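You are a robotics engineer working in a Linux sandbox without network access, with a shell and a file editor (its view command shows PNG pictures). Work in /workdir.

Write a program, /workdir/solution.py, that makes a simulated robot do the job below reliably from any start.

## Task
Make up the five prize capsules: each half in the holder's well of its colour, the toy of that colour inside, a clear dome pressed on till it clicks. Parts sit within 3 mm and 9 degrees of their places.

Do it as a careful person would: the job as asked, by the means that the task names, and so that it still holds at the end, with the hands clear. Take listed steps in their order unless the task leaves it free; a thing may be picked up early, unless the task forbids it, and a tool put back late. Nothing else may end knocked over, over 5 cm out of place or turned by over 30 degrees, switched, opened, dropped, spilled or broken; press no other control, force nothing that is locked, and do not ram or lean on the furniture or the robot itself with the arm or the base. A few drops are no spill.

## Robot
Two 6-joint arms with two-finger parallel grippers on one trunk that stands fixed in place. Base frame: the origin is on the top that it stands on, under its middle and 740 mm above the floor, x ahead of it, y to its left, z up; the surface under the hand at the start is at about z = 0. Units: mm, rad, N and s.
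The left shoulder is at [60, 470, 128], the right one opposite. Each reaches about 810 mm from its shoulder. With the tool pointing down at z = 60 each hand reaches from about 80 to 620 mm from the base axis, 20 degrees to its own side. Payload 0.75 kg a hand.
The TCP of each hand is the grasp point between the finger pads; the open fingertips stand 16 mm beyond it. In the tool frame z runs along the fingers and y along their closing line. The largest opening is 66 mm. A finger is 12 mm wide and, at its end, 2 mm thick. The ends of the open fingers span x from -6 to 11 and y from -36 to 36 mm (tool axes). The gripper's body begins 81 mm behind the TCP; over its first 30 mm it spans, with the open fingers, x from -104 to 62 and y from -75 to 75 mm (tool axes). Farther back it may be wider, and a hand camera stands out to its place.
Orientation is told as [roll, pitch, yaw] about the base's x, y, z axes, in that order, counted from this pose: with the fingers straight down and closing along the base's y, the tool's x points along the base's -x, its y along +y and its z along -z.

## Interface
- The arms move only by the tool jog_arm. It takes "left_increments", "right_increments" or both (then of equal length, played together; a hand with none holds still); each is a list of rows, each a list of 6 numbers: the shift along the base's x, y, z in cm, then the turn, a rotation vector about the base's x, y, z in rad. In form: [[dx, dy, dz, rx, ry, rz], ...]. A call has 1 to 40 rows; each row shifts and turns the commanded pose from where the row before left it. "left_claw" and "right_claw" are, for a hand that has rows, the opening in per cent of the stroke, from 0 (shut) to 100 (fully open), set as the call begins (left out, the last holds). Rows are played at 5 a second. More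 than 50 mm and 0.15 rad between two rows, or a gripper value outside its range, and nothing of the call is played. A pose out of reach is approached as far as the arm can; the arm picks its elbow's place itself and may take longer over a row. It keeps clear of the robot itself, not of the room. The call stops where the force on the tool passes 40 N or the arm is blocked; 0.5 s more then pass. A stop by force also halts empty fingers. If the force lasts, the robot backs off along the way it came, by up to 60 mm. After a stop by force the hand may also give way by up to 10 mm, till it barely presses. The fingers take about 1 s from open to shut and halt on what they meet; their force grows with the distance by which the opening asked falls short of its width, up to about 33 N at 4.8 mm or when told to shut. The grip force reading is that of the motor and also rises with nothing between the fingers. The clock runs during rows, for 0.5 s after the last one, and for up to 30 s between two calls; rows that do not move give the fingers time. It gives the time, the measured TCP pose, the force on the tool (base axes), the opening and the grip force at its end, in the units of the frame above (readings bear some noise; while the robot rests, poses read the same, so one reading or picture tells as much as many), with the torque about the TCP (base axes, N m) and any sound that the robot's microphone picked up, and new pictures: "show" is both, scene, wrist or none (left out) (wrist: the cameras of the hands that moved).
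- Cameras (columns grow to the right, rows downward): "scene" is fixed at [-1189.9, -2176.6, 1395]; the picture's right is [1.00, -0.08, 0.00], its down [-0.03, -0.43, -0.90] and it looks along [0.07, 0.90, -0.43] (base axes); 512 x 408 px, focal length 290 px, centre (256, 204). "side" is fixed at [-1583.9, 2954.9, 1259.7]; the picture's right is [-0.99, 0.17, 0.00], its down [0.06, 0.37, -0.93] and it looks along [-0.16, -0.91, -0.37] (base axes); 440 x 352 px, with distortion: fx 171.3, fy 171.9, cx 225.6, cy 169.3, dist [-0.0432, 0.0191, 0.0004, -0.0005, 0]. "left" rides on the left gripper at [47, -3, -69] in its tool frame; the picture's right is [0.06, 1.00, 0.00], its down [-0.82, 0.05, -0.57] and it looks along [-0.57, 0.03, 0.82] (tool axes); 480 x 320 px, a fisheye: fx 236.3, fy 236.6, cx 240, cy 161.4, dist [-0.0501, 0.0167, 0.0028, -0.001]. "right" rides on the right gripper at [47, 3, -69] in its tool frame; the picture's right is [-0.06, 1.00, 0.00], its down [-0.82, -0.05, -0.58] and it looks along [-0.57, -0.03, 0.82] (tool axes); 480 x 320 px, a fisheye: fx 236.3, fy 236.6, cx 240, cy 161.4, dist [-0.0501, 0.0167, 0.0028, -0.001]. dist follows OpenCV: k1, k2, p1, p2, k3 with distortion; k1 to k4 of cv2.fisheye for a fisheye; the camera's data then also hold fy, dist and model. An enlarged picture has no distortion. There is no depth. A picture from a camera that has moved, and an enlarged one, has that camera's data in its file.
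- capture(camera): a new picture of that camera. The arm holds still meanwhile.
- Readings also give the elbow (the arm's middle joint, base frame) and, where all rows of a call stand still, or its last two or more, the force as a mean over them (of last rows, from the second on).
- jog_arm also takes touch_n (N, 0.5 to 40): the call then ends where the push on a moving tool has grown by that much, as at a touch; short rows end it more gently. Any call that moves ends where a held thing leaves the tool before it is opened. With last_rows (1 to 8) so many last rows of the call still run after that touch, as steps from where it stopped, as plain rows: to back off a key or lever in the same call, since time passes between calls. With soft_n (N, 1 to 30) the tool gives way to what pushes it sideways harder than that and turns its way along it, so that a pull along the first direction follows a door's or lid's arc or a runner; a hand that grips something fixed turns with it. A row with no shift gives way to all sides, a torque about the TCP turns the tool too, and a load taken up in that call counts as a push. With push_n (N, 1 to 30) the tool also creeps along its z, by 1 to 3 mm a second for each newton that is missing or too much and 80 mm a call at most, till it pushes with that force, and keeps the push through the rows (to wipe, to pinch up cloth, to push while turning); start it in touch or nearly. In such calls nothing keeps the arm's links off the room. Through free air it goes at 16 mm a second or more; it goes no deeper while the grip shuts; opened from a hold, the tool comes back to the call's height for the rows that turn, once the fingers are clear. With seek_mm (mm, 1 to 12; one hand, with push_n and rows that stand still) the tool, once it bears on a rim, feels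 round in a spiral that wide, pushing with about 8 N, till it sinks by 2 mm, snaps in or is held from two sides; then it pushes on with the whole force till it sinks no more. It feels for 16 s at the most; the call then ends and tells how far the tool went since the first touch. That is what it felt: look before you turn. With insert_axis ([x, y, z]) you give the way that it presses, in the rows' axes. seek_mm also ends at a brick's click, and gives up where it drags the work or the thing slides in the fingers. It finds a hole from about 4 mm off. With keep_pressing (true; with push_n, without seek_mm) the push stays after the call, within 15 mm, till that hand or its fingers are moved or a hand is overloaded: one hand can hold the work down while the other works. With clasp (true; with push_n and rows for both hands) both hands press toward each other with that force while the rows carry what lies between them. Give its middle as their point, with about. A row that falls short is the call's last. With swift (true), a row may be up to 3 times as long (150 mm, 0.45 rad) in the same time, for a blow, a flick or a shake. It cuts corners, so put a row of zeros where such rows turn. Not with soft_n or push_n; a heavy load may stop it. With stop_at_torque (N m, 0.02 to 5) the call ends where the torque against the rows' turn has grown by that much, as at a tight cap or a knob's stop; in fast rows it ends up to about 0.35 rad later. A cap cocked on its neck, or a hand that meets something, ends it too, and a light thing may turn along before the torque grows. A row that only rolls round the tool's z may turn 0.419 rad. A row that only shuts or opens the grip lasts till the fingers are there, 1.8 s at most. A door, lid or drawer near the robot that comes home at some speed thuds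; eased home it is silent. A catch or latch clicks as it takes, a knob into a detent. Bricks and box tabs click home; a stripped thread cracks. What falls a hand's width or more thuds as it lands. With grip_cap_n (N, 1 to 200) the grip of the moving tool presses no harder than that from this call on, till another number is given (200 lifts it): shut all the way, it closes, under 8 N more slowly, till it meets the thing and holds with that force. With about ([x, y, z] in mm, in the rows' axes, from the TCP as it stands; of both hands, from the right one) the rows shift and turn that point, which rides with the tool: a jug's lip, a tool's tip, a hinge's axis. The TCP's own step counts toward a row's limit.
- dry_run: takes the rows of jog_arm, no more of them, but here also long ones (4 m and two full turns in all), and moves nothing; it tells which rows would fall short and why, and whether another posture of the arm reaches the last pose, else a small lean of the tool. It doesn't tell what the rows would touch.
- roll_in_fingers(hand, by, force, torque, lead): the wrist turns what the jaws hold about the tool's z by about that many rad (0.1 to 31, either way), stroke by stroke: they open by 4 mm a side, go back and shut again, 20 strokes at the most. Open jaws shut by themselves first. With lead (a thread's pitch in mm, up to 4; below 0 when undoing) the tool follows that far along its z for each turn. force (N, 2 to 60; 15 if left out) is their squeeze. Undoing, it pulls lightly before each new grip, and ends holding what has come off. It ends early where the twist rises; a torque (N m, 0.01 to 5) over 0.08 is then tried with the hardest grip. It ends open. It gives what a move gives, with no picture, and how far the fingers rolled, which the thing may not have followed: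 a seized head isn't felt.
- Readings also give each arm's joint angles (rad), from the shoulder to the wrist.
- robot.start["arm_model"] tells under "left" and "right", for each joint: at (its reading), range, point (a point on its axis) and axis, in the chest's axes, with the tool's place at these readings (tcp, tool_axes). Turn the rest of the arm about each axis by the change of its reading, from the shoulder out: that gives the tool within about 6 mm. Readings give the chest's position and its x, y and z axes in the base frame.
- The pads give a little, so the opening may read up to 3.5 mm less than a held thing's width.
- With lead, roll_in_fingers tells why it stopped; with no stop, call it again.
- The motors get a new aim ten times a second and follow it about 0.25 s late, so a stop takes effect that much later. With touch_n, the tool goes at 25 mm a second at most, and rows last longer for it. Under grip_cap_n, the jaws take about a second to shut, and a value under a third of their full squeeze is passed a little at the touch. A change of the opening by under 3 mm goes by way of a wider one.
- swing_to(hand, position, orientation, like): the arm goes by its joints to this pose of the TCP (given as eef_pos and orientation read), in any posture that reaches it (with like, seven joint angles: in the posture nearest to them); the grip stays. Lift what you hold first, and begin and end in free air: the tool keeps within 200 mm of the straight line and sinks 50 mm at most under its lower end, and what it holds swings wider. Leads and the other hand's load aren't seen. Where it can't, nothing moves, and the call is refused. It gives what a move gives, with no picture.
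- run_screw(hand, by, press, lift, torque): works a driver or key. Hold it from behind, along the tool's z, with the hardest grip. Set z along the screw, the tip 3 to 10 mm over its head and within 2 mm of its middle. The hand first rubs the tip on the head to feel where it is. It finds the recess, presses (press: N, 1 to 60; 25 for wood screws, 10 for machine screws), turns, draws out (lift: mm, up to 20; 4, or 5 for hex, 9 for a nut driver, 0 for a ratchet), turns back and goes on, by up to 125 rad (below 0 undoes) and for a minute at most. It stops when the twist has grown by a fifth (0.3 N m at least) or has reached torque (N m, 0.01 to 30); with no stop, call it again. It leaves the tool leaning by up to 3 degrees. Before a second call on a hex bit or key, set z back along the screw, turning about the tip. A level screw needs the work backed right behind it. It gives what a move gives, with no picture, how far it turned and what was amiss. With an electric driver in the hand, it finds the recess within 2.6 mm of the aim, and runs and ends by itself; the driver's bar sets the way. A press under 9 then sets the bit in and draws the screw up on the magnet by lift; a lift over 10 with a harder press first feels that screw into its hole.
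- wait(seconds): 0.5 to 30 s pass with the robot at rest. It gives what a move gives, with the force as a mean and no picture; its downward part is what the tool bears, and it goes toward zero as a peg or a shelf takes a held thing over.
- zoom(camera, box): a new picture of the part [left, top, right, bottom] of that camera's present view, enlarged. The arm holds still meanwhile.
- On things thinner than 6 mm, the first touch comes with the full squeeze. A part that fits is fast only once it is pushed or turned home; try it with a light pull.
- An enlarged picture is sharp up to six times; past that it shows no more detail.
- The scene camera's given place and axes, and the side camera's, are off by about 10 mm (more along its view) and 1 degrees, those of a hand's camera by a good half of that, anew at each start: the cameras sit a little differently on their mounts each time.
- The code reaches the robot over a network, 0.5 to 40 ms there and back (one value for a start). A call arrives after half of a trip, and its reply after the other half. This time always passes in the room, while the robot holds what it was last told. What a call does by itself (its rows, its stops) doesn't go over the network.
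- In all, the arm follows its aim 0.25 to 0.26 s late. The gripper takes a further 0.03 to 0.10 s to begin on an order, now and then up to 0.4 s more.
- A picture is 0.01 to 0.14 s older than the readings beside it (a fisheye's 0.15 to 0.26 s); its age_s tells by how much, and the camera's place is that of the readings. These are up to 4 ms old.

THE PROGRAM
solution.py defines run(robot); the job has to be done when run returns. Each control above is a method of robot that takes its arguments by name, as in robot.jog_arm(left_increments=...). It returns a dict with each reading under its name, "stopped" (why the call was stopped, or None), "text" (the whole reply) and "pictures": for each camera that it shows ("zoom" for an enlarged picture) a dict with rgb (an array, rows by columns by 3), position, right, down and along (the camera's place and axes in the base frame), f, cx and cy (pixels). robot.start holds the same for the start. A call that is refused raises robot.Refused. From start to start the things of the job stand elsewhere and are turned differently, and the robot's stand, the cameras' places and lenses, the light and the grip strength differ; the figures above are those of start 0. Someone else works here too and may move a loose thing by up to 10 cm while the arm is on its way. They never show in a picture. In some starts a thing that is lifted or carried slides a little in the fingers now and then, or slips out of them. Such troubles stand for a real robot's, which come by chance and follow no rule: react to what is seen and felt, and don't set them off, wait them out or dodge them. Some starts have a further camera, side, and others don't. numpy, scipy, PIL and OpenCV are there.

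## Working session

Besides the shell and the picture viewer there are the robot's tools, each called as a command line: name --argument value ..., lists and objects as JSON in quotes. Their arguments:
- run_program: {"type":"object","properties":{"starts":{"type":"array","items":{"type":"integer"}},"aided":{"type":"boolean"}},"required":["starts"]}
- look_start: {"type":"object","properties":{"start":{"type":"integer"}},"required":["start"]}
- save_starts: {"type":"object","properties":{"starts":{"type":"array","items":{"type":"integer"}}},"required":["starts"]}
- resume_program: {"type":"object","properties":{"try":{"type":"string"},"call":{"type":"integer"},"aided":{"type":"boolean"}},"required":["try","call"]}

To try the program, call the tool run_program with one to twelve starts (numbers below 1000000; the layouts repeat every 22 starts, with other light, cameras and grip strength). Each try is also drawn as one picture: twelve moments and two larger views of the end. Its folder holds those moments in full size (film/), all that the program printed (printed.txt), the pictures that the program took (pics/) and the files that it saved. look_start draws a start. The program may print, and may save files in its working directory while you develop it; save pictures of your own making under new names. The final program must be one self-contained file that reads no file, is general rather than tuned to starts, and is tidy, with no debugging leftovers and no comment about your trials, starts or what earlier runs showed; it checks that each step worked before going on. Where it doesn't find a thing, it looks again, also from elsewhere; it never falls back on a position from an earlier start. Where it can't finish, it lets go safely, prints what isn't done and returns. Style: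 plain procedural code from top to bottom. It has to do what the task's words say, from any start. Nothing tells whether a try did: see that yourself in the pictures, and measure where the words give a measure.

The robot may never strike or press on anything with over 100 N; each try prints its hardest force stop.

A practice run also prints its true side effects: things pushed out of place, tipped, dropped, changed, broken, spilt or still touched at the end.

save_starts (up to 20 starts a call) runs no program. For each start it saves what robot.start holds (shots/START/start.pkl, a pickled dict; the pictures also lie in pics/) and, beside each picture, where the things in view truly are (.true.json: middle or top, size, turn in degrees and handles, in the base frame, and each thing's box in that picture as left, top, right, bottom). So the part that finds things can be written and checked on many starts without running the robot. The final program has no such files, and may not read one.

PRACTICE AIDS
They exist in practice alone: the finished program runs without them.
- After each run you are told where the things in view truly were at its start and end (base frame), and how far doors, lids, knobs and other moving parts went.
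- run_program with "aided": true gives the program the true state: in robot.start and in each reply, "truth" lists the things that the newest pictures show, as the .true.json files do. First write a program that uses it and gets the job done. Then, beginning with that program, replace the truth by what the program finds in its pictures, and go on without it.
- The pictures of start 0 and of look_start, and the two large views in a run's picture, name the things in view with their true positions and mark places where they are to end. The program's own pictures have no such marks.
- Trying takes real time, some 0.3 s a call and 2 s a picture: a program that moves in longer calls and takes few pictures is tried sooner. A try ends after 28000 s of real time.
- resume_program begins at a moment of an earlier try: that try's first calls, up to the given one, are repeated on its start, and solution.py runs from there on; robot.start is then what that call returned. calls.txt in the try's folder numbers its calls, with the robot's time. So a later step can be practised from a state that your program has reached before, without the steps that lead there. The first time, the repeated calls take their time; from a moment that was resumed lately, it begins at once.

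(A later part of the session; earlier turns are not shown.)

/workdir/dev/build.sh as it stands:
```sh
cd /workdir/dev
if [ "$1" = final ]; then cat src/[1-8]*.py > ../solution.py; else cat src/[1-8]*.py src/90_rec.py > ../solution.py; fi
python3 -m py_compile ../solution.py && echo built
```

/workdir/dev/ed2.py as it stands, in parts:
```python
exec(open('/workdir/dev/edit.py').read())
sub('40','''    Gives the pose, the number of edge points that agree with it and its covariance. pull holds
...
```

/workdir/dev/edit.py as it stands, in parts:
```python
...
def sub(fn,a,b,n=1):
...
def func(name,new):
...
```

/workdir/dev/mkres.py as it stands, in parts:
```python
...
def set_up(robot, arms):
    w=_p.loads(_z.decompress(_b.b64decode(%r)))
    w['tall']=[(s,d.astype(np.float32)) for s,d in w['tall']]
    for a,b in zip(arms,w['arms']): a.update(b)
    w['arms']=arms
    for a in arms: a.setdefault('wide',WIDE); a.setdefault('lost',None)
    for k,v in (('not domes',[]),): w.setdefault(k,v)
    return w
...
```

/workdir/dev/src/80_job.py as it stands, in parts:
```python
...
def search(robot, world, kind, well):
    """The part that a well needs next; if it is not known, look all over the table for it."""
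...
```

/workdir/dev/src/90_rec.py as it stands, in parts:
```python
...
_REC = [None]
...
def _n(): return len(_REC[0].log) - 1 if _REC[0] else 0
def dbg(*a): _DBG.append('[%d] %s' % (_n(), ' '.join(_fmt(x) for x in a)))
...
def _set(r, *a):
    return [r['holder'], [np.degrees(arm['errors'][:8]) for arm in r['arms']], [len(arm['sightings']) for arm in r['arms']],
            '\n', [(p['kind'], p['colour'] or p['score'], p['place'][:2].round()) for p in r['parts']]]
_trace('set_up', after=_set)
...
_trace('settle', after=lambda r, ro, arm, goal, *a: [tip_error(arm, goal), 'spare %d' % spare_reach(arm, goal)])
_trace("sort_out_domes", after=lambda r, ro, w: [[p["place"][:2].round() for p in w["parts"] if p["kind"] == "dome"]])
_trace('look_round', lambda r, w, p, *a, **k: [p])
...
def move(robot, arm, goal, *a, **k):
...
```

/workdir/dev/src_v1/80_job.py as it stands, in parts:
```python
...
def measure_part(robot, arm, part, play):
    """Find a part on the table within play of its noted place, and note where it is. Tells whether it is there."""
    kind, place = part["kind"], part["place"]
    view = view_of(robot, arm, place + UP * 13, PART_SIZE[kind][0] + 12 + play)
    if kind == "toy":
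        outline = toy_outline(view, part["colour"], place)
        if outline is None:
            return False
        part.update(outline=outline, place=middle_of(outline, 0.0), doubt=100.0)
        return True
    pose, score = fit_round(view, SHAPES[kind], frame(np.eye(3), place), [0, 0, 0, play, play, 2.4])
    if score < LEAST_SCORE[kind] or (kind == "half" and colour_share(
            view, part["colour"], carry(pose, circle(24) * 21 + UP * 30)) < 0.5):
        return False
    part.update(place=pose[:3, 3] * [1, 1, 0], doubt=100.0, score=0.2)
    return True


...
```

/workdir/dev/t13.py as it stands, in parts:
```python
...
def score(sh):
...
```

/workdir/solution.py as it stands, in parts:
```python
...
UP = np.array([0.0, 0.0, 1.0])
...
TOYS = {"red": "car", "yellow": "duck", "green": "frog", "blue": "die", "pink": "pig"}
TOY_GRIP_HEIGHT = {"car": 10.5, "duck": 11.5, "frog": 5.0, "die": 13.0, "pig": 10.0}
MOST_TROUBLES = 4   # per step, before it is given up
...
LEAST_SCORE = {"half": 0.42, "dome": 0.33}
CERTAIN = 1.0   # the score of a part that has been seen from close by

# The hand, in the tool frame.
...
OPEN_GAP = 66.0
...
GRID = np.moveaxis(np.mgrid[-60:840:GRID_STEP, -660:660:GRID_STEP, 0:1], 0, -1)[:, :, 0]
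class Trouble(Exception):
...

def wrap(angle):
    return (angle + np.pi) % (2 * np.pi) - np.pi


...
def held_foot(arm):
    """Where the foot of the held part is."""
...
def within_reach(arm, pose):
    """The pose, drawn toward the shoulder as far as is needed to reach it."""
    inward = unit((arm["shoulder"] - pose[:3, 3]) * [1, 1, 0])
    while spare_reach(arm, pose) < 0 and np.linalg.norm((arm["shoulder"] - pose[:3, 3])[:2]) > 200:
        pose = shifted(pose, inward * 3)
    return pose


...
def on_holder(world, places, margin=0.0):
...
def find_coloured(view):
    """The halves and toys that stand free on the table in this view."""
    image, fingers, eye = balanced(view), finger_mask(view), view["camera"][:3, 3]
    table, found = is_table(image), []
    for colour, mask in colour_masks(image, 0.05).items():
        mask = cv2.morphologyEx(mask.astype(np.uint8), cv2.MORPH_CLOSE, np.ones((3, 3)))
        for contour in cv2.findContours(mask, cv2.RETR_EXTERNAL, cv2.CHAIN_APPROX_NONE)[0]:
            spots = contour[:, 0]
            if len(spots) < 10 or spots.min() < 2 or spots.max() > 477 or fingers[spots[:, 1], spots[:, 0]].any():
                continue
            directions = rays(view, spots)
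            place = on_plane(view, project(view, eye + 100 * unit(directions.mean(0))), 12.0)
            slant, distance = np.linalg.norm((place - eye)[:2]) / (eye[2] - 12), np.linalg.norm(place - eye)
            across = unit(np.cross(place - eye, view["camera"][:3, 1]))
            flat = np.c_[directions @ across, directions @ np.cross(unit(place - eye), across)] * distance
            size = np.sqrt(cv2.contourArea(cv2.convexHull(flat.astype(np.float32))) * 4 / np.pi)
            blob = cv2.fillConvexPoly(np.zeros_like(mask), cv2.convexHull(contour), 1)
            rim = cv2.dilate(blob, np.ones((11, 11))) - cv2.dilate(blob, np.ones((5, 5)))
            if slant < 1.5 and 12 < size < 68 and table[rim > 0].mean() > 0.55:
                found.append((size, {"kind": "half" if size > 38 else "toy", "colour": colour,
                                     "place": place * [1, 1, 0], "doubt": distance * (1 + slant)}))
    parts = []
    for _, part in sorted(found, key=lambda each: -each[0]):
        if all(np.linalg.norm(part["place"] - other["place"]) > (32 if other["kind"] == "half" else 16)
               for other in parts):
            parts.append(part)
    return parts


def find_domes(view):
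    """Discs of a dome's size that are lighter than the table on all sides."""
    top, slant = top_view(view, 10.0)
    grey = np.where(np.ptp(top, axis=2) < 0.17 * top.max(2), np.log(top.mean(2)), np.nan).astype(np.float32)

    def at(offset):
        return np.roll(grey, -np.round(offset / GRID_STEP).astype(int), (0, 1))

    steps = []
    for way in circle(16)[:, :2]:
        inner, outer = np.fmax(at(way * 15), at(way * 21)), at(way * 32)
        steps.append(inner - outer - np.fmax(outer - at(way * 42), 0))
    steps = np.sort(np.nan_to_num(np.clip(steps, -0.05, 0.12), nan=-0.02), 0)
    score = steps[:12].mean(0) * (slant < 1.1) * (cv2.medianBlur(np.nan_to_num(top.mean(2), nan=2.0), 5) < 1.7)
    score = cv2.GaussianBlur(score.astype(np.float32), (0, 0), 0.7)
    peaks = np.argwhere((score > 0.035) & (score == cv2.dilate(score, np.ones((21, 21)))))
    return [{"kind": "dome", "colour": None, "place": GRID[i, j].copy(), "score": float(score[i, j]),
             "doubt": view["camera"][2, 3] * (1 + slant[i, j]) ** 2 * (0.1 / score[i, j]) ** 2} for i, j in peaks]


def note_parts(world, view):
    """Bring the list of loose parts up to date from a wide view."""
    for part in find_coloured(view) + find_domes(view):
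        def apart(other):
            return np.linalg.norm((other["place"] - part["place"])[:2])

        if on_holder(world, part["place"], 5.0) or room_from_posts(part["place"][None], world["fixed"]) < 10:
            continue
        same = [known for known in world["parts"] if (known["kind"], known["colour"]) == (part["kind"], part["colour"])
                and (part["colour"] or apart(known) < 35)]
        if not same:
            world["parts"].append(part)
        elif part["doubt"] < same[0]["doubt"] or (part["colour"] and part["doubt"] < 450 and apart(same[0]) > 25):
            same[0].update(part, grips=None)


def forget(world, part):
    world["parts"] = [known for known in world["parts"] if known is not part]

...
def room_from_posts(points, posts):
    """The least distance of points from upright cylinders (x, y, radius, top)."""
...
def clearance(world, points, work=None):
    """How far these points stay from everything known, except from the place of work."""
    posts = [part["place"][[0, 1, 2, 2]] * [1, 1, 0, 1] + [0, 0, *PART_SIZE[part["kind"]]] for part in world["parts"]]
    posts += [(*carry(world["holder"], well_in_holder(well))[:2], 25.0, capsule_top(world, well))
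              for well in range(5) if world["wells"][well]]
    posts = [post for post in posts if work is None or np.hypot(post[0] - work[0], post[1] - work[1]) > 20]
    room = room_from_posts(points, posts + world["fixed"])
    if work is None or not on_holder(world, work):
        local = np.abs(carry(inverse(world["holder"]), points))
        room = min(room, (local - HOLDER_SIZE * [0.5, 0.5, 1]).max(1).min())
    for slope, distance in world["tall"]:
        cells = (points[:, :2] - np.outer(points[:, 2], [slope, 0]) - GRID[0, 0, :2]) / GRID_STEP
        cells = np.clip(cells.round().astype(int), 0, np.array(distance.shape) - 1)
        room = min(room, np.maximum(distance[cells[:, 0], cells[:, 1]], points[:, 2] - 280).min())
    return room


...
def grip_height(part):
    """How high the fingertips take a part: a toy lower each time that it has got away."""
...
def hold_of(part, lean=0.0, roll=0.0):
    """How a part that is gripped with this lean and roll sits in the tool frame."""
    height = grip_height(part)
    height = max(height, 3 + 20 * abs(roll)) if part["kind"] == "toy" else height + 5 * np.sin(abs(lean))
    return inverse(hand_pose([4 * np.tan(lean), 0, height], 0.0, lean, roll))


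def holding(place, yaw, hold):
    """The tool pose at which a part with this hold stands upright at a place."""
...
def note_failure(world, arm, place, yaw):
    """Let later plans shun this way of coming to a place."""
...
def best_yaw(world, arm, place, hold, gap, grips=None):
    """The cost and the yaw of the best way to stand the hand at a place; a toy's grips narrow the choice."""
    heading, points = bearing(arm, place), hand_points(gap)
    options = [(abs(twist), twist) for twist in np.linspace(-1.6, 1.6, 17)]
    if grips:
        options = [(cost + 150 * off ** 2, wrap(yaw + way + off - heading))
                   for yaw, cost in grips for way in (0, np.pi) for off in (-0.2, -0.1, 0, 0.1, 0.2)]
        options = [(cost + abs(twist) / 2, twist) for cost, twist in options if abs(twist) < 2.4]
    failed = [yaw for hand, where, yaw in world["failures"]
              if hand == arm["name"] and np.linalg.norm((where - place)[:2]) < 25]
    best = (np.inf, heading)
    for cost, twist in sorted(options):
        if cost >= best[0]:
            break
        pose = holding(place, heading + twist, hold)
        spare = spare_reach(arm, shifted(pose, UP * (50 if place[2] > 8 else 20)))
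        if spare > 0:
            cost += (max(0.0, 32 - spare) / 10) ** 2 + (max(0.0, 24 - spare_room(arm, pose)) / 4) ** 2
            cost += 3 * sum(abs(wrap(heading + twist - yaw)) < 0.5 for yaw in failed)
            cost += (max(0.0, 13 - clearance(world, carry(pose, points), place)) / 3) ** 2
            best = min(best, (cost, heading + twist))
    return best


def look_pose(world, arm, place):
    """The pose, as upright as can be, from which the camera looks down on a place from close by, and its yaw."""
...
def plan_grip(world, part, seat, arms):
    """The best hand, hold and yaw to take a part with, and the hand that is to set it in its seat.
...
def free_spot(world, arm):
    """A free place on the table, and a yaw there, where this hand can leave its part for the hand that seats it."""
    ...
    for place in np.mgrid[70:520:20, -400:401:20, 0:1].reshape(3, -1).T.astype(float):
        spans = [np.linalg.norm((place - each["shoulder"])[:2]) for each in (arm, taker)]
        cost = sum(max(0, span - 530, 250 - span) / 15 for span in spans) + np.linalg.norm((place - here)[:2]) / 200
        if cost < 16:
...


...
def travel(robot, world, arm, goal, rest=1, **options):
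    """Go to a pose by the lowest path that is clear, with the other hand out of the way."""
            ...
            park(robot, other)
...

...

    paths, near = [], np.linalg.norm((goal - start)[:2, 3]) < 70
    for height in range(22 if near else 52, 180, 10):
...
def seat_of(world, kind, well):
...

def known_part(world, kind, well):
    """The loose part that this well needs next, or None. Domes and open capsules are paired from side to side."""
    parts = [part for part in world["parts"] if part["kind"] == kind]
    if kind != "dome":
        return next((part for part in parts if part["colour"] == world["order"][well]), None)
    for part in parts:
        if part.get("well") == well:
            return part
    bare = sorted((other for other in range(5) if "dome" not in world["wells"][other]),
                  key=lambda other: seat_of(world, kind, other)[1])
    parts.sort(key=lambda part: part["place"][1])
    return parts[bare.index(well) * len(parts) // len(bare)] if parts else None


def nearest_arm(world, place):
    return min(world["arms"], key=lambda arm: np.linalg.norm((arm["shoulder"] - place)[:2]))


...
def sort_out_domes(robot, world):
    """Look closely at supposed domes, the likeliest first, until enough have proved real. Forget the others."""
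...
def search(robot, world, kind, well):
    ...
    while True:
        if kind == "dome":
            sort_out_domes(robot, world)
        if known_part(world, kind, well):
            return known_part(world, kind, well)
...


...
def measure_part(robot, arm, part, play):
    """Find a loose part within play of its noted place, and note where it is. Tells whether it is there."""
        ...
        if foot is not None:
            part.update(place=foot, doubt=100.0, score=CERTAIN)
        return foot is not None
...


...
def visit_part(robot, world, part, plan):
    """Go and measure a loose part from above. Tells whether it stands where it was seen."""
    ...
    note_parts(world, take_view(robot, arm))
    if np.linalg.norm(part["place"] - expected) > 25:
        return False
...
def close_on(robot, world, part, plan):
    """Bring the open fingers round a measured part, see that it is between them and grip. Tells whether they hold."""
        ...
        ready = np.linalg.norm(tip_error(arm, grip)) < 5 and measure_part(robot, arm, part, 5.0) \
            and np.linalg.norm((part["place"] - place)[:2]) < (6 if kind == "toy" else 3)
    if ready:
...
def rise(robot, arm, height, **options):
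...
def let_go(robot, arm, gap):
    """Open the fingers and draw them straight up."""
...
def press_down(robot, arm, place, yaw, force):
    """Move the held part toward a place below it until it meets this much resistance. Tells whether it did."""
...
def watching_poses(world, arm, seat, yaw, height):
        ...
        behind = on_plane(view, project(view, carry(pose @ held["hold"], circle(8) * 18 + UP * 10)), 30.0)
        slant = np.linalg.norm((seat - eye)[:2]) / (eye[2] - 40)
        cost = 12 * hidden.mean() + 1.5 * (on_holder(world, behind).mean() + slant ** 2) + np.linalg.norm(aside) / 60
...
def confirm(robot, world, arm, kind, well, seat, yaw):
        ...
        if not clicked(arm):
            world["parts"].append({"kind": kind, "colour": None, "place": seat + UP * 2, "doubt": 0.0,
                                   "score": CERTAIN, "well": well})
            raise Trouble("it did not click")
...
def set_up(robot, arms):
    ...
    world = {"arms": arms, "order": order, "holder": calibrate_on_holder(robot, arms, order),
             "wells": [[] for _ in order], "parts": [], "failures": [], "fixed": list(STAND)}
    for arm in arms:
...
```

View /workdir/v/a.png

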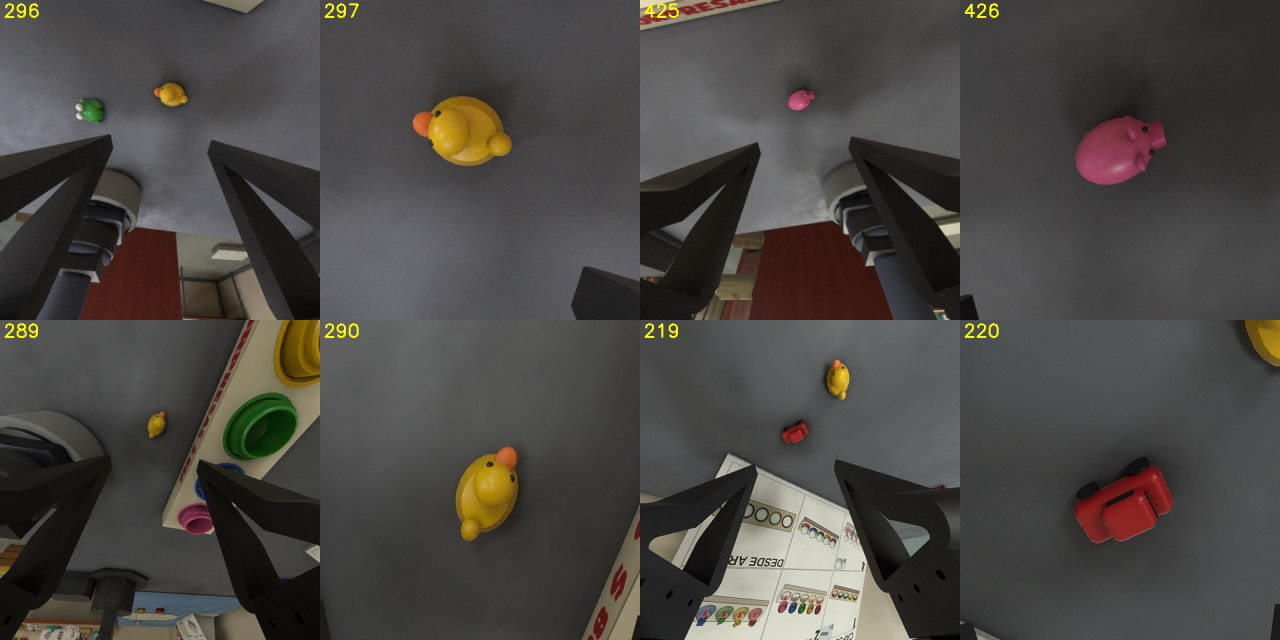

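```bash
cd /workdir/dev && ./dl 019_start27 278 346 150 | grep -v held_outline| head -30; python3 t30.py 019_start27 284 291 | cut -c1-210; for a in "14 596 608" "25 446 457" "28 388 399" "34 410 422"; do set -- $a; ./dl 019_start$1 $2 $3 130 | grep -E "plan_grip|close_on|measure_held" | tail -2; done
```

```text
[279] fit_round -> 0.56 P[340.8,-80.2,11.6]tilt2.6 d [-1.4,-0.6,0.4]
[279] seen_in_well -> (half toy) [342.1,-79.6,11.2] ((half [343.,-80.,28.] -27.00 0) (duck [341.,-81.,27.] 56.00 0))
[279] fit_part -> DONE
[279] fit_part ========= toy green t=374
[279] plan_grip -> [546.1,-5.9,0.] right lean 0.56 roll 0.00 twist 0.20 False 13.42
[282] measure_part -> True [548.9,-14.3,0.] ((frog [554.,-12.,9.] -105.00 0))
[282] visit_part -> True
[282] plan_grip -> [548.9,-14.3,0.] right lean 0.53 roll 0.25 twist -0.97 False 20.61
[287] settle -> [-0.1,0.4,-0.9] spare 32
[289] measure_part -> True [546.1,-12.6,0.] ((frog [554.,-12.,9.] -105.00 0))
[292] close_on -> False 36.00
[292] plan_grip -> [546.1,-12.6,0.] right lean 0.53 roll 0.25 twist -0.96 False 23.98
[295] measure_part -> True [564.6,-17.5,0.] ((frog [571.,-15.,9.] -111.00 0))
[295] visit_part -> True
[295] plan_grip -> [564.6,-17.5,0.] right lean 0.53 roll 0.25 twist -0.98 False 27.24
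[300] settle -> [-0.1,-0.3,-0.] spare 22
[302] measure_part -> True [562.1,-15.4,0.] ((frog [571.,-15.,9.] -111.00 0))
[305] close_on -> False 36.00
[305] plan_grip -> [562.1,-15.4,0.] right lean 0.53 roll 0.25 twist -0.93 False 29.41
[308] measure_part -> True [579.4,-20.4,0.] ((frog [585.,-18.,9.] -114.00 0))
[308] visit_part -> True
[308] plan_grip -> [579.4,-20.4,0.] right lean 0.53 roll 0.25 twist -1.01 False 31.22
[313] settle -> [-0.3,-1.1,1.1] spare 11
[315] measure_part -> True [576.1,-17.7,0.] ((frog [585.,-18.,9.] -114.00 0))
[318] close_on -> False 36.00
[318] plan_grip -> [576.1,-17.7,0.] right lean 0.56 roll 0.00 twist -0.11 False 17.05
[322] measure_part -> True [591.5,-23.6,0.] ((frog [598.,-21.,9.] -113.00 0))
[322] visit_part -> True
[322] plan_grip -> [591.5,-23.6,0.] right lean 0.53 roll 0.25 twist -0.96 False 37.85
[326] settle -> [-0.6,0.3,0.5] spare 7
284 r 3 [11.8  1.   1.6  1.9 -0.1  0.3] {} tip [537.3 -20.1  30.8] F [-6.2, -5.4, 0.9] gap 36.0 q  [('frog', [554.0, -12.0, 9.0], 0)] 
285 r 6 [ 13.6   5.6 -19.2   0.3  -0.1   0.2] {'touch_n': 15.0} tip [550.7 -13.2  12. ] F [-6.4, -7.0, 1.0] gap 36.0 q  [('frog', [554.0, -12.0, 9.0], 0)] 
286 r 3 [-0.7 -2.2 -3.2 -0.6  0.4 -0.2] {} tip [551.3 -13.5  11.8] F [1.1, 0.3, 2.2] gap 36.0 q  [('frog', [554.0, -12.0, 9.0], 0)] 
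287 r 3 [-0.  -0.1 -0.3 -0.1  0.2 -0.3] {} tip [550.7 -14.8   9.9] F [-3.8, -3.8, 1.0] gap 36.0 q  [('frog', [554.0, -12.0, 9.0], 0)] 
288 r 1 [0. 0. 0. 0. 0. 0.] {} tip [550.7 -14.8   9.8] F [-2.2, -3.6, 0.8] gap 36.0 q  [('frog', [554.0, -12.0, 9.0], 0)] 
289 zoom
290 r 5 [0. 0. 0. 0. 0. 0.] {'ht_claw': 0.0, 'p_cap_n': 15.0} tip [551.7 -15.    8.8] F [0.1, -1.2, 0.5] gap 0.0 q  [('frog', [571.0, -15.0, 9.0], 0)] 
291 r 5 [0. 0. 0. 0. 0. 0.] {'ht_claw': 54.8} tip [550.9 -14.8   7.9] F [-1.0, 0.0, 2.8] gap 36.0 q  [('frog', [571.0, -15.0, 9.0], 0)] 
[601] plan_grip -> [504.4,-206.2,-0.8] right lean 0.00 roll 0.00 twist 0.00 True 0.00
[607] close_on -> True 48.10 P[0.3,0.,17.]tilt0.5
[447] plan_grip -> [155.4,-54.6,0.] left lean 0.00 roll 0.00 twist -2.35 True 25.61
[455] close_on -> True 28.10 P[1.2,0.,23.6]tilt0.5
[389] plan_grip -> [89.8,81.8,0.] right lean 0.00 roll 0.00 twist 1.53 True 22.58
[397] close_on -> True 25.30 P[1.1,0.,25.6]tilt0.2
[412] plan_grip -> [107.1,62.,0.] left lean 0.00 roll 0.00 twist -1.86 True 29.76
[420] close_on -> True 28.00 P[3.1,0.,24.8]tilt0.1
```

```bash
cd /workdir/dev && cat > t47.py <<'EOF'
import re,glob,numpy as np,sys,collections
R=collections.defaultdict(list)
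for f in sorted(sum([glob.glob('../runs/%s_*/dbg.txt'%a) for a in sys.argv[1:]],[])):
    ls=open(f).read().split('\n'); kind=None
    for k,l in enumerate(ls):
        m=re.search(r'========= (\w+) (\w+)',l)
        if m: kind,col=m[1],m[2]
        m=re.search(r'plan_grip -> .* lean ([\d.]+) roll (\S+)',l)
        if m: lean,roll=float(m[1]),float(m[2])
        m=re.search(r'\[(\d+)\] close_on -> (\w+) ([\d.]+)( P\[(.*?)\])?',l)
        if m and kind=='toy':
            nxt=ls[k+1:k+4]; lost=any('held thing left' in x for x in nxt)
            later=False
            for x in ls[k+1:]:
                if 'held thing left' in x: later=True
                if 'close_on' in x or '=====' in x: break
            res='MISS' if m[2]=='False' else 'LIFT' if lost else 'late' if later else ''
            R[col].append((lean,roll,float(m[3]),float(m[5].split(',')[2])-16 if m[5] else 0,res,f.split('/')[2][9:]+':'+m[1]))
for c,v in R.items():
    plain=[x for x in v if x[0]<.1 and not x[1] and not x[4]]
    print(c,'upright ok:',len(plain),'gaps',sorted(round(x[2]) for x in plain))
    print('    ',' '.join('l%.2f%s g%.0f h%.0f%s;'%(x[0],' r%.2f'%x[1] if x[1] else '',x[2],x[3],' '+x[4]+'@'+x[5] if x[4] else '') for x in sorted(v) if x not in plain))
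EOF
python3 t47.py 017 019; ./dl 019_start27 326 380 130 | grep -E "plan_grip|close_on"
```

```text
red upright ok: 31 gaps [13, 13, 13, 13, 14, 14, 14, 14, 14, 14, 14, 14, 14, 14, 14, 14, 14, 14, 14, 14, 14, 14, 14, 14, 15, 15, 15, 28, 28, 28, 28]
     l0.00 r-0.15 g12 h12; l0.21 g28 h10 LIFT@28:226; l0.21 g29 h7; l0.28 g13 h10; l0.28 g13 h10;
yellow upright ok: 32 gaps [12, 13, 13, 13, 13, 14, 14, 14, 14, 14, 14, 14, 14, 14, 14, 14, 14, 15, 15, 15, 15, 15, 15, 15, 15, 16, 16, 16, 16, 28, 28, 28]
     l0.00 g17 h18 LIFT@34:299; l0.00 g18 h16 LIFT@25:305; l0.13 r-0.30 g13 h12; l0.21 g14 h11; l0.28 g13 h12 LIFT@14:632; l0.28 g14 h10 LIFT@14:284; l0.28 g15 h8; l0.28 g16 h10; l0.28 g17 h6; l0.35 g14 h10; l0.40 r0.27 g36 h0 MISS@7:284;
green upright ok: 26 gaps [20, 21, 21, 21, 21, 21, 21, 21, 21, 21, 21, 21, 21, 21, 22, 22, 22, 22, 22, 22, 22, 22, 22, 22, 22, 22]
     l0.28 g20 h5; l0.35 g21 h5; l0.35 g21 h5; l0.35 g21 h5 late@11:290; l0.53 r-0.25 g15 h7; l0.53 r0.25 g36 h0 MISS@27:292; l0.53 r0.25 g36 h0 MISS@27:305; l0.53 r0.25 g36 h0 MISS@27:318; l0.53 r0.25 g36 h0 MISS@27:331;
blue upright ok: 27 gaps [18, 18, 18, 18, 18, 18, 18, 18, 18, 18, 18, 18, 18, 18, 18, 18, 18, 18, 18, 18, 18, 18, 18, 18, 18, 18, 18]
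     l0.35 g18 h11; l0.42 g18 h11; l0.53 r-0.25 g40 h0 MISS@21:694; l0.53 r-0.25 g40 h0 MISS@21:555; l0.53 r-0.25 g40 h0 MISS@21:603; l0.53 r-0.25 g40 h0 MISS@21:624; l0.53 r-0.25 g40 h0 MISS@21:427; l0.53 r-0.25 g41 h0 MISS@21:536; l0.53 r-0.25 g41 h0 MISS@21:447; l0.53 r-0.25 g41 h0 MISS@21:582; l0.53 r-0.25 g41 h0 MISS@21:652; l0.53 r-0.25 g41 h0 MISS@21:673; l0.53 r-0.25 g42 h0 MISS@21:516; l0.55 r0.13 g19 h9; l0.55 r0.13 g36 h0 MISS@21:397; l0.55 r0.13 g39 h0 MISS@21:634; l0.55 r0.13 g39 h0 MISS@21:593; l0.55 r0.13 g39 h0 MISS@21:685; l0.55 r0.13 g40 h0 MISS@21:705; l0.55 r0.13 g40 h0 MISS@21:614; l0.55 r0.13 g40 h0 MISS@21:565; l0.55 r0.13 g40 h0 MISS@21:663; l0.56 g38 h0 MISS@21:406; l0.56 g38 h0 MISS@21:417; l0.56 g40 h0 MISS@21:545; l0.56 g41 h0 MISS@21:436; l0.56 g41 h0 MISS@21:525;
pink upright ok: 30 gaps [14, 15, 15, 15, 15, 15, 15, 15, 15, 15, 15, 15, 15, 15, 15, 15, 15, 15, 15, 15, 15, 15, 15, 15, 25, 25, 25, 25, 25, 25]
     l0.00 g15 h11 late@24:439; l0.00 g25 h12 LIFT@30:433; l0.00 g30 h0 MISS@15:585; l0.00 g30 h0 MISS@15:593; l0.07 g31 h0 MISS@15:601; l0.21 g14 h11; l0.21 g15 h7; l0.21 g15 h9; l0.21 g26 h8; l0.28 g15 h8; l0.28 g15 h9; l0.42 g15 h7; l0.42 g15 h8; l0.56 g15 h7;
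[331] close_on -> False 36.00
[331] plan_grip -> [589.,-21.3,0.] right lean 0.53 roll -0.25 twist 0.13 False 39.78
[334] plan_grip -> [603.9,-24.6,0.] right lean 0.53 roll -0.25 twist 0.48 False 147.67
[341] close_on -> True 14.90 P[12.8,0.,23.2]tilt36.3
[352] plan_grip -> [350.,-260.,0.] right lean 0.00 roll 0.00 twist 0.00 True 0.00
[355] plan_grip -> [355.9,-256.2,0.] right lean 0.00 roll 0.00 twist 1.30 True 0.65
[362] close_on -> True 21.70 P[3.1,0.,19.6]tilt0.5
```

```bash
cd /workdir/dev && cat > ed3.py <<'EOF'
exec(open('/workdir/dev/edit.py').read())
sub('10','\nCERTAIN = 1.0   # the score of a part that has been seen from close by','')
sub('60','"""Discs of a dome\'s size that are lighter than the table on all sides."""','"""Where domes may be, each with a score: discs of their size that are lighter than the table on all sides."""')
sub('60','''    return [{"kind": "dome", "colour": None, "place": GRID[i, j].copy(), "score": float(score[i, j]),
             "doubt": view["camera"][2, 3] * (1 + slant[i, j]) ** 2 * (0.1 / score[i, j]) ** 2} for i, j in peaks]
''','''    return [(float(score[i, j]), GRID[i, j].copy()) for i, j in peaks]
''')
func('note_parts','''
def note_parts(world, view):
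    """Bring the lists of loose parts and of possible domes up to date from a wide view."""
    def on_table(place):
        return not on_holder(world, place, 5.0) and room_from_posts(place[None], world["fixed"]) > 10

    world["hints"] += [(score, place) for score, place in find_domes(view) if on_table(place)]
    for part in (part for part in find_coloured(view) if on_table(part["place"])):
        known = loose_part(world, part["kind"], part["colour"])
        if not known:
            world["parts"].append(part)
        elif part["doubt"] < known["doubt"] or (part["doubt"] < 450 and apart(part["place"], known["place"]) > 25):
            known.update(part, grips=None)


def loose_part(world, kind, colour):
    return next((part for part in world["parts"] if (part["kind"], part["colour"]) == (kind, colour)), None)
''')
sub('20','def wrap(angle):','''def apart(a, b):
    """The distance between two points as seen from above."""
    return np.hypot(a[0] - b[0], a[1] - b[1])


def wrap(angle):''')
func('known_part','''
def known_part(world, kind, well):
    """The loose part that this well needs next, or None. Domes and open capsules are paired from side to side."""
    if kind != "dome":
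        return loose_part(world, kind, world["order"][well])
    domes = sorted((part for part in world["parts"] if part["kind"] == kind), key=lambda part: part["place"][1])
    for dome in domes:
        if dome.get("well") == well:
            return dome
    bare = sorted((other for other in range(5) if "dome" not in world["wells"][other]),
                  key=lambda other: seat_of(world, kind, other)[1])
    return domes[bare.index(well) * len(domes) // len(bare)] if domes else None
''')
func('sort_out_domes','''
def follow_hints(robot, world):
    """Look closely at the places where domes may be, the likeliest first, until all of them are known."""
    hints, world["hints"] = sorted(world["hints"], key=lambda hint: -hint[0]), []
    seen = [part["place"] for part in world["parts"] if part["kind"] == "dome"]
    missing = sum("dome" not in done for done in world["wells"]) - len(seen)
    for _, place in hints:
        if missing > 0 and all(apart(place, other) > 16 for other in seen):
            arm, dome = nearest_arm(world, place), {"kind": "dome", "colour": None, "place": place}
            pose, yaw = look_pose(world, arm, place)
            travel(robot, world, arm, pose, rest=3, gap=OPEN_GAP)
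            if measure_part(robot, arm, dome, 14.0) and all(apart(dome["place"], part["place"]) > 25
                                                            for part in world["parts"] if part["kind"] == "dome"):
                world["parts"].append(dome)
                missing -= 1
            else:
                note_failure(world, arm, place, yaw)
            seen.append(dome["place"])
''')
sub('80','''        if kind == "dome":
            sort_out_domes(robot, world)
''','''        follow_hints(robot, world)
''')
sub('80','doubt=100.0, score=CERTAIN)','doubt=100.0)')
sub('80','''"place": seat + UP * 2, "doubt": 0.0,
                                   "score": CERTAIN, "well": well})''','''"place": seat + UP * 2, "well": well})''')
sub('80','"parts": [], "failures"','"parts": [], "hints": [], "failures"')
# use apart
sub('80','np.linalg.norm((arm["shoulder"] - place)[:2]))','apart(arm["shoulder"], place))')
sub('80','if np.linalg.norm(part["place"] - expected) > 25:','if apart(part["place"], expected) > 25:')
sub('80','and np.linalg.norm((part["place"] - place)[:2]) < (6','and apart(part["place"], place) < (6')
sub('80','np.linalg.norm((seat - eye)[:2]) / (eye[2] - 40)','apart(seat, eye) / (eye[2] - 40)')
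sub('70','''    failed = [yaw for hand, where, yaw in world["failures"]
              if hand == arm["name"] and np.linalg.norm((where - place)[:2]) < 25]''','''    failed = [yaw for hand, where, yaw in world["failures"] if hand == arm["name"] and apart(where, place) < 25]''')
sub('70','np.linalg.norm((place - each["shoulder"])[:2])','apart(place, each["shoulder"])')
sub('70','np.linalg.norm((place - here)[:2])','apart(place, here)')
sub('70','np.linalg.norm((goal - start)[:2, 3]) < 70','apart(goal[:, 3], start[:, 3]) < 70')
sub('20','np.linalg.norm((arm["shoulder"] - pose[:3, 3])[:2]) > 200','apart(arm["shoulder"], pose[:, 3]) > 200')
sub('60','np.linalg.norm((place - eye)[:2]) / (eye[2] - 12)','apart(place, eye) / (eye[2] - 12)')
sub('60','np.hypot(post[0] - work[0], post[1] - work[1]) > 20','apart(post, work) > 20')
sub('60','''        if all(np.linalg.norm(part["place"] - other["place"]) > (32 if other["kind"] == "half" else 16)
               for other in parts):''','''        if all(apart(part["place"], other["place"]) > (32 if other["kind"] == "half" else 16) for other in parts):''')
# toy grips
sub('10','{"car": 10.5, "duck": 11.5, "frog": 5.0, "die": 13.0, "pig": 10.0}','{"car": 10.0, "duck": 9.5, "frog": 5.0, "die": 13.0, "pig": 9.0}')
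sub('70','''    height = grip_height(part)
    height = max(height, 3 + 20 * abs(roll)) if part["kind"] == "toy" else height + 5 * np.sin(abs(lean))
''','''    height, corner = grip_height(part), 5 * np.sin(abs(lean))
    if part["kind"] == "toy":   # slanting fingers would squeeze it out forward unless they reach low
        height = max(height - 14 * abs(lean), 2.5 + corner + 18 * abs(roll))
    else:
        height += corner
''')
EOF
python3 ed3.py; sed -i -e 's/_trace("sort_out_domes", after=lambda r, ro, w: \[\[.*/_trace("follow_hints", after=lambda r, ro, w: [sum(p["kind"] == "dome" for p in w["parts"])])/' -e "s/p\['colour'\] or p\['score'\]/p['colour']/" src/90_rec.py; sed -i "s/(('not domes',\[\]),)/(('hints',[]),)/" mkres.py; sh build.sh
cat > e_grip.py <<'EOF'

def make_capsules(robot, world):
    follow_hints(robot, world)
    rng = np.random.default_rng(int(abs(world["holder"][0, 3]) * 100))
    for colour in ["green", "yellow", "pink", "green", "red", "blue", "green"]:
        for trial in range(7):
            try:
                part = search(robot, world, "toy", world["order"].index(colour))
                part["escapes"] = 0
                arm = nearest_arm(world, part["place"])
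                plan = plan_grip(world, part, seat_of(world, "toy", 2), [arm])
                if plan["cost"] == np.inf or not visit_part(robot, world, part, plan): continue
                good = part["grips"][0][0]
                for _ in range(30):
                    lean, roll = rng.choice([0.28, 0.53, 0.53]), rng.choice([0, 0, 0, 0.15, -0.15, 0.3, -0.3])
                    off = rng.choice([0, 0.4, -0.4, 0.8, -0.8, 1.2, -1.2, 1.57]) if not roll else 0.0
                    hold = hold_of(part, lean, roll)
                    cost, yaw = best_yaw(world, arm, part["place"], hold, 44.0, [(good + off, 0.0)])
                    if cost < 3: break
                else: continue
                plan = {"arm": arm, "hold": hold, "yaw": yaw, "taker": arm["name"]}
                before = part["place"]; n = _n()
                tag = ['TRIAL', colour, lean, roll, abs((yaw - good + np.pi / 2) % np.pi - np.pi / 2)]
                if not close_on(robot, world, part, plan):
                    closed = any(kw.get("grip_cap_n") for _, kw, _ in _REC[0].log[n:])
                    dbg(*tag, 'MISS' if closed else 'notready', 0); continue
                gap = arm["gap"]; place = held_foot(arm) * [1, 1, 0]
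                try:
                    rise(robot, arm, 25.0, stride=6.0); rise(robot, arm, 30.0, stride=15.0)
                    move(robot, arm, holding(place + UP * 9, yaw, arm["held"]["hold"]), stride=10.0)
                    press_down(robot, arm, place, yaw, 7.0)
                    dbg(*tag, 'ok', gap)
                    let_go(robot, arm, 40.0)
                except Trouble:
                    dbg(*tag, 'LOST', gap); arm["lost"] = None; rise(robot, arm, 50.0)
            except Trouble as t:
                dbg('trouble', t); break
    return {(w, s): ['x'] for w in range(5) for s in range(3)}
_r0 = run
def run(robot):
    global print
    print = lambda *a: None
    _r0(robot)
EOF
cat src/[1-8]*.py e_grip.py src/90_rec.py > ../solution.py; python3 -m py_compile ../solution.py
```

```text
built
```

run_program --starts '[1,3,6,7,12,15]' --aided true

```text
start 1: the program ran to its end; ended at 1240 s after 818 calls; force stops 0; side effects: none; picture: runs/020_start1/film.png
truly, at the start (base frame, mm): capsule holder middle [310.0, 5.0, 14.0], turned 86.0 degrees; capsule half middle [331.0, -270.0, 16.0], turned -158.0 degrees; toy car middle [200.0, -5.0, 9.0], turned -23.0 degrees; capsule half middle [593.0, -338.0, 16.0], turned 101.0 degrees; capsule half middle [438.0, 181.0, 16.0], turned -176.0 degrees; toy frog middle [477.0, -154.0, 9.0], turned 36.0 degrees; capsule half middle [513.0, 108.0, 16.0], turned -111.0 degrees; toy die middle [428.0, 267.0, 10.0], turned -117.0 degrees; capsule half middle [331.0, 301.0, 16.0], turned 77.0 degrees; toy pig middle [403.0, -376.0, 10.0], turned 174.0 degrees; capsule dome middle [421.0, 79.0, 13.0], turned -67.0 degrees; capsule dome middle [139.0, -111.0, 13.0], turned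 -175.0 degrees; capsule dome middle [489.0, -77.0, 13.0], turned -144.0 degrees; capsule dome middle [396.0, 398.0, 13.0], turned -122.0 degrees; capsule dome middle [497.0, 282.0, 13.0], turned -129.0 degrees; leaflet middle [714.0, 65.0, 133.0], turned -88.0 degrees
truly, at the end (base frame, mm): capsule holder middle [310.0, 5.0, 14.0], turned 86.0 degrees; capsule half middle [331.0, -270.0, 16.0], turned -158.0 degrees; toy car middle [228.0, 65.0, 9.0], turned -23.0 degrees; capsule half middle [593.0, -338.0, 16.0], turned 101.0 degrees; toy duck middle [87.0, -262.0, 11.0], turned -96.0 degrees; capsule half middle [438.0, 181.0, 16.0], turned -176.0 degrees; toy frog middle [497.0, -147.0, 9.0], turned 99.0 degrees; capsule half middle [513.0, 108.0, 16.0], turned -111.0 degrees; toy die middle [431.0, 269.0, 10.0], turned -151.0 degrees; capsule half middle [331.0, 301.0, 16.0], turned 77.0 degrees; toy pig middle [396.0, -365.0, 10.0], turned -169.0 degrees; capsule dome middle [421.0, 79.0, 13.0], turned -67.0 degrees; capsule dome middle [139.0, -111.0, 13.0], turned -175.0 degrees; capsule dome middle [489.0, -77.0, 13.0], turned -144.0 degrees; capsule dome middle [396.0, 398.0, 13.0], turned -122.0 degrees; capsule dome middle [497.0, 282.0, 13.0], turned -129.0 degrees

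start 3: the program ran to its end; ended at 1363 s after 887 calls; force stops 0; side effects: none; picture: runs/020_start3/film.png
truly, at the start (base frame, mm): capsule holder middle [258.0, 71.0, 14.0], turned -89.0 degrees; capsule half middle [291.0, -217.0, 16.0], turned -34.0 degrees; toy car middle [169.0, 262.0, 9.0], turned 65.0 degrees; capsule half middle [176.0, -264.0, 16.0], turned -18.0 degrees; toy duck middle [389.0, -55.0, 11.0], turned 113.0 degrees; capsule half middle [312.0, 467.0, 16.0], turned -99.0 degrees; toy frog middle [128.0, 14.0, 9.0], turned 83.0 degrees; capsule half middle [143.0, 107.0, 16.0], turned 61.0 degrees; toy die middle [410.0, 161.0, 10.0], turned -74.0 degrees; capsule half middle [485.0, 115.0, 16.0], turned 122.0 degrees; toy pig middle [522.0, -84.0, 10.0], turned 170.0 degrees; capsule dome middle [526.0, -248.0, 13.0], turned -82.0 degrees; capsule dome middle [450.0, 27.0, 13.0], turned -137.0 degrees; capsule dome middle [354.0, -296.0, 13.0], turned 93.0 degrees; capsule dome middle [438.0, 308.0, 13.0], turned 27.0 degrees; capsule dome middle [362.0, 241.0, 13.0], turned -10.0 degrees
truly, at the end (base frame, mm): capsule holder middle [258.0, 71.0, 14.0], turned -89.0 degrees; capsule half middle [291.0, -217.0, 16.0], turned -34.0 degrees; toy car middle [166.0, 271.0, 9.0], turned 55.0 degrees; capsule half middle [176.0, -264.0, 16.0], turned -18.0 degrees; toy duck middle [402.0, -55.0, 11.0], turned 135.0 degrees; capsule half middle [312.0, 467.0, 16.0], turned -99.0 degrees; toy frog middle [96.0, 15.0, 9.0], turned 36.0 degrees; capsule half middle [143.0, 107.0, 16.0], turned 61.0 degrees; toy die middle [409.0, 161.0, 10.0], turned -70.0 degrees; capsule half middle [485.0, 115.0, 16.0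], turned 122.0 degrees; capsule dome middle [450.0, 27.0, 13.0], turned -137.0 degrees; capsule dome middle [354.0, -296.0, 13.0], turned 93.0 degrees; capsule dome middle [438.0, 308.0, 13.0], turned 27.0 degrees; capsule dome middle [362.0, 241.0, 13.0], turned -10.0 degrees

start 6: the program ran to its end; ended at 1280 s after 873 calls; force stops 0; side effects: none; picture: runs/020_start6/film.png
truly, at the start (base frame, mm): capsule holder middle [255.0, 47.0, 14.0], turned -93.0 degrees; capsule half middle [368.0, -128.0, 16.0], turned -148.0 degrees; toy car middle [488.0, -59.0, 9.0], turned -23.0 degrees; capsule half middle [143.0, 62.0, 16.0], turned -128.0 degrees; toy duck middle [426.0, -61.0, 11.0], turned -111.0 degrees; capsule half middle [302.0, 278.0, 16.0], turned 173.0 degrees; toy frog middle [296.0, -394.0, 9.0], turned 12.0 degrees; capsule half middle [364.0, 40.0, 16.0], turned 12.0 degrees; toy die middle [465.0, 111.0, 10.0], turned 27.0 degrees; capsule half middle [384.0, 327.0, 16.0], turned 53.0 degrees; toy pig middle [397.0, 237.0, 10.0], turned -11.0 degrees; capsule dome middle [439.0, -250.0, 13.0], turned -28.0 degrees; capsule dome middle [249.0, -188.0, 13.0], turned 113.0 degrees; capsule dome middle [486.0, 301.0, 13.0], turned 102.0 degrees; capsule dome middle [503.0, 202.0, 13.0], turned 166.0 degrees; leaflet middle [662.0, 103.0, 133.0], turned -89.0 degrees
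truly, at the end (base frame, mm): capsule holder middle [255.0, 47.0, 14.0], turned -93.0 degrees; capsule half middle [368.0, -128.0, 16.0], turned -148.0 degrees; toy car middle [497.0, -56.0, 9.0], turned 0.0 degrees; capsule half middle [143.0, 62.0, 16.0], turned -128.0 degrees; toy duck middle [439.0, -64.0, 11.0], turned -19.0 degrees; capsule half middle [302.0, 278.0, 16.0], turned 173.0 degrees; toy frog middle [333.0, -442.0, 9.0], turned 118.0 degrees; capsule half middle [364.0, 40.0, 16.0], turned 12.0 degrees; toy die middle [468.0, 113.0, 10.0], turned 30.0 degrees; capsule half middle [384.0, 327.0, 16.0], turned 53.0 degrees; toy pig middle [414.0, 126.0, 7.0], turned 113.0 degrees; capsule dome middle [439.0, -250.0, 13.0], turned -28.0 degrees; capsule dome middle [249.0, -188.0, 13.0], turned 113.0 degrees; capsule dome middle [55.0, -149.0, 13.0], turned -171.0 degrees; capsule dome middle [486.0, 301.0, 13.0], turned 102.0 degrees; capsule dome middle [503.0, 202.0, 13.0], turned 166.0 degrees

start 7: the program ran to its end; ended at 1316 s after 876 calls; force stops 0; side effects: none; picture: runs/020_start7/film.png
truly, at the start (base frame, mm): capsule holder middle [363.0, -47.0, 14.0], turned 1.0 degrees; capsule half middle [114.0, -157.0, 16.0], turned -60.0 degrees; toy car middle [282.0, 351.0, 9.0], turned 157.0 degrees; capsule half middle [270.0, -257.0, 16.0], turned 101.0 degrees; toy duck middle [379.0, 157.0, 11.0], turned -32.0 degrees; capsule half middle [401.0, 433.0, 16.0], turned 52.0 degrees; toy frog middle [426.0, -349.0, 9.0], turned -118.0 degrees; capsule half middle [485.0, 99.0, 16.0], turned 136.0 degrees; toy die middle [312.0, 74.0, 10.0], turned 65.0 degrees; toy pig middle [394.0, -187.0, 10.0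], turned 91.0 degrees; capsule dome middle [238.0, 73.0, 13.0], turned -123.0 degrees; capsule dome middle [135.0, -39.0, 13.0], turned 21.0 degrees; capsule dome middle [101.0, -293.0, 13.0], turned -102.0 degrees; capsule dome middle [273.0, 229.0, 13.0], turned -100.0 degrees; capsule dome middle [376.0, 96.0, 13.0], turned -96.0 degrees; leaflet middle [655.0, -5.0, 133.0], turned -88.0 degrees
truly, at the end (base frame, mm): capsule holder middle [363.0, -47.0, 14.0], turned 1.0 degrees; capsule half middle [114.0, -157.0, 16.0], turned -60.0 degrees; toy car middle [283.0, 353.0, 9.0], turned 152.0 degrees; capsule half middle [270.0, -257.0, 16.0], turned 101.0 degrees; toy duck middle [383.0, 160.0, 11.0], turned -60.0 degrees; capsule half middle [401.0, 433.0, 16.0], turned 52.0 degrees; toy frog middle [468.0, -335.0, 9.0], turned -145.0 degrees; capsule half middle [485.0, 99.0, 16.0], turned 136.0 degrees; toy die middle [315.0, 72.0, 10.0], turned 71.0 degrees; toy pig middle [418.0, -161.0, 10.0], turned 79.0 degrees; capsule dome middle [238.0, 73.0, 13.0], turned -123.0 degrees; capsule dome middle [135.0, -39.0, 13.0], turned 21.0 degrees; capsule dome middle [101.0, -293.0, 13.0], turned -102.0 degrees; capsule dome middle [273.0, 229.0, 13.0], turned -100.0 degrees; capsule dome middle [376.0, 96.0, 13.0], turned -96.0 degrees

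start 12: the program ran to its end; ended at 1255 s after 833 calls; force stops 0; side effects: none; picture: runs/020_start12/film.png
truly, at the start (base frame, mm): capsule holder middle [205.0, 73.0, 14.0], turned -95.0 degrees; capsule half middle [291.0, -285.0, 16.0], turned 18.0 degrees; toy car middle [307.0, 298.0, 9.0], turned -39.0 degrees; toy duck middle [269.0, -155.0, 11.0], turned -12.0 degrees; toy frog middle [382.0, -269.0, 9.0], turned 14.0 degrees; capsule half middle [340.0, 142.0, 16.0], turned -99.0 degrees; toy die middle [310.0, 218.0, 10.0], turned 179.0 degrees; capsule half middle [407.0, 266.0, 16.0], turned 138.0 degrees; toy pig middle [349.0, -32.0, 10.0], turned -59.0 degrees; capsule dome middle [353.0, -175.0, 13.0], turned 7.0 degrees; capsule dome middle [438.0, 98.0, 13.0], turned 33.0 degrees; capsule dome middle [137.0, 318.0, 13.0], turned 79.0 degrees; capsule dome middle [341.0, 409.0, 13.0], turned 64.0 degrees; leaflet middle [612.0, 51.0, 133.0], turned -90.0 degrees
truly, at the end (base frame, mm): capsule holder middle [205.0, 73.0, 14.0], turned -95.0 degrees; capsule half middle [291.0, -285.0, 16.0], turned 18.0 degrees; toy car middle [333.0, 305.0, 9.0], turned 40.0 degrees; capsule half middle [53.0, -269.0, 16.0], turned 7.0 degrees; toy duck middle [261.0, -159.0, 11.0], turned -13.0 degrees; toy frog middle [389.0, -243.0, 9.0], turned 37.0 degrees; capsule half middle [340.0, 142.0, 16.0], turned -99.0 degrees; toy die middle [302.0, 220.0, 10.0], turned 166.0 degrees; capsule half middle [407.0, 266.0, 16.0], turned 138.0 degrees; toy pig middle [339.0, -32.0, 10.0], turned -45.0 degrees; capsule dome middle [353.0, -175.0, 13.0], turned 7.0 degrees; capsule dome middle [438.0, 98.0, 13.0], turned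 33.0 degrees; capsule dome middle [137.0, 318.0, 13.0], turned 79.0 degrees; capsule dome middle [341.0, 409.0, 13.0], turned 64.0 degrees; party chew carton middle [650.0, -420.0, 50.0], turned -87.0 degrees

start 15: the program ran to its end; ended at 1383 s after 888 calls; force stops 0; side effects: none; picture: runs/020_start15/film.png
truly, at the start (base frame, mm): capsule holder middle [275.0, 34.0, 14.0], turned -81.0 degrees; capsule half middle [162.0, -288.0, 16.0], turned -86.0 degrees; toy car middle [439.0, 160.0, 9.0], turned -127.0 degrees; capsule half middle [306.0, -236.0, 16.0], turned -5.0 degrees; toy duck middle [155.0, -59.0, 11.0], turned 32.0 degrees; capsule half middle [312.0, 508.0, 16.0], turned -134.0 degrees; toy frog middle [415.0, -223.0, 9.0], turned -31.0 degrees; capsule half middle [392.0, -29.0, 16.0], turned 168.0 degrees; toy die middle [141.0, 63.0, 10.0], turned -68.0 degrees; capsule half middle [530.0, 384.0, 16.0], turned 149.0 degrees; capsule dome middle [472.0, -45.0, 13.0], turned -127.0 degrees; capsule dome middle [357.0, -338.0, 13.0], turned -98.0 degrees; capsule dome middle [437.0, -145.0, 13.0], turned -154.0 degrees; capsule dome middle [379.0, 361.0, 13.0], turned -46.0 degrees; capsule dome middle [442.0, 74.0, 13.0], turned 114.0 degrees; leaflet middle [636.0, 26.0, 133.0], turned -90.0 degrees
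truly, at the end (base frame, mm): capsule holder middle [275.0, 34.0, 14.0], turned -81.0 degrees; capsule half middle [162.0, -288.0, 16.0], turned -86.0 degrees; toy car middle [440.0, 161.0, 9.0], turned -140.0 degrees; capsule half middle [306.0, -236.0, 16.0], turned -5.0 degrees; toy duck middle [153.0, -60.0, 11.0], turned 31.0 degrees; capsule half middle [312.0, 508.0, 16.0], turned -134.0 degrees; toy frog middle [400.0, -254.0, 9.0], turned -103.0 degrees; capsule half middle [392.0, -29.0, 16.0], turned 168.0 degrees; toy die middle [143.0, 57.0, 10.0], turned -59.0 degrees; capsule half middle [530.0, 384.0, 16.0], turned 149.0 degrees; capsule dome middle [472.0, -45.0, 13.0], turned -127.0 degrees; capsule dome middle [357.0, -338.0, 13.0], turned -98.0 degrees; capsule dome middle [437.0, -145.0, 13.0], turned -154.0 degrees; capsule dome middle [379.0, 361.0, 13.0], turned -46.0 degrees; capsule dome middle [442.0, 74.0, 13.0], turned 114.0 degrees
```

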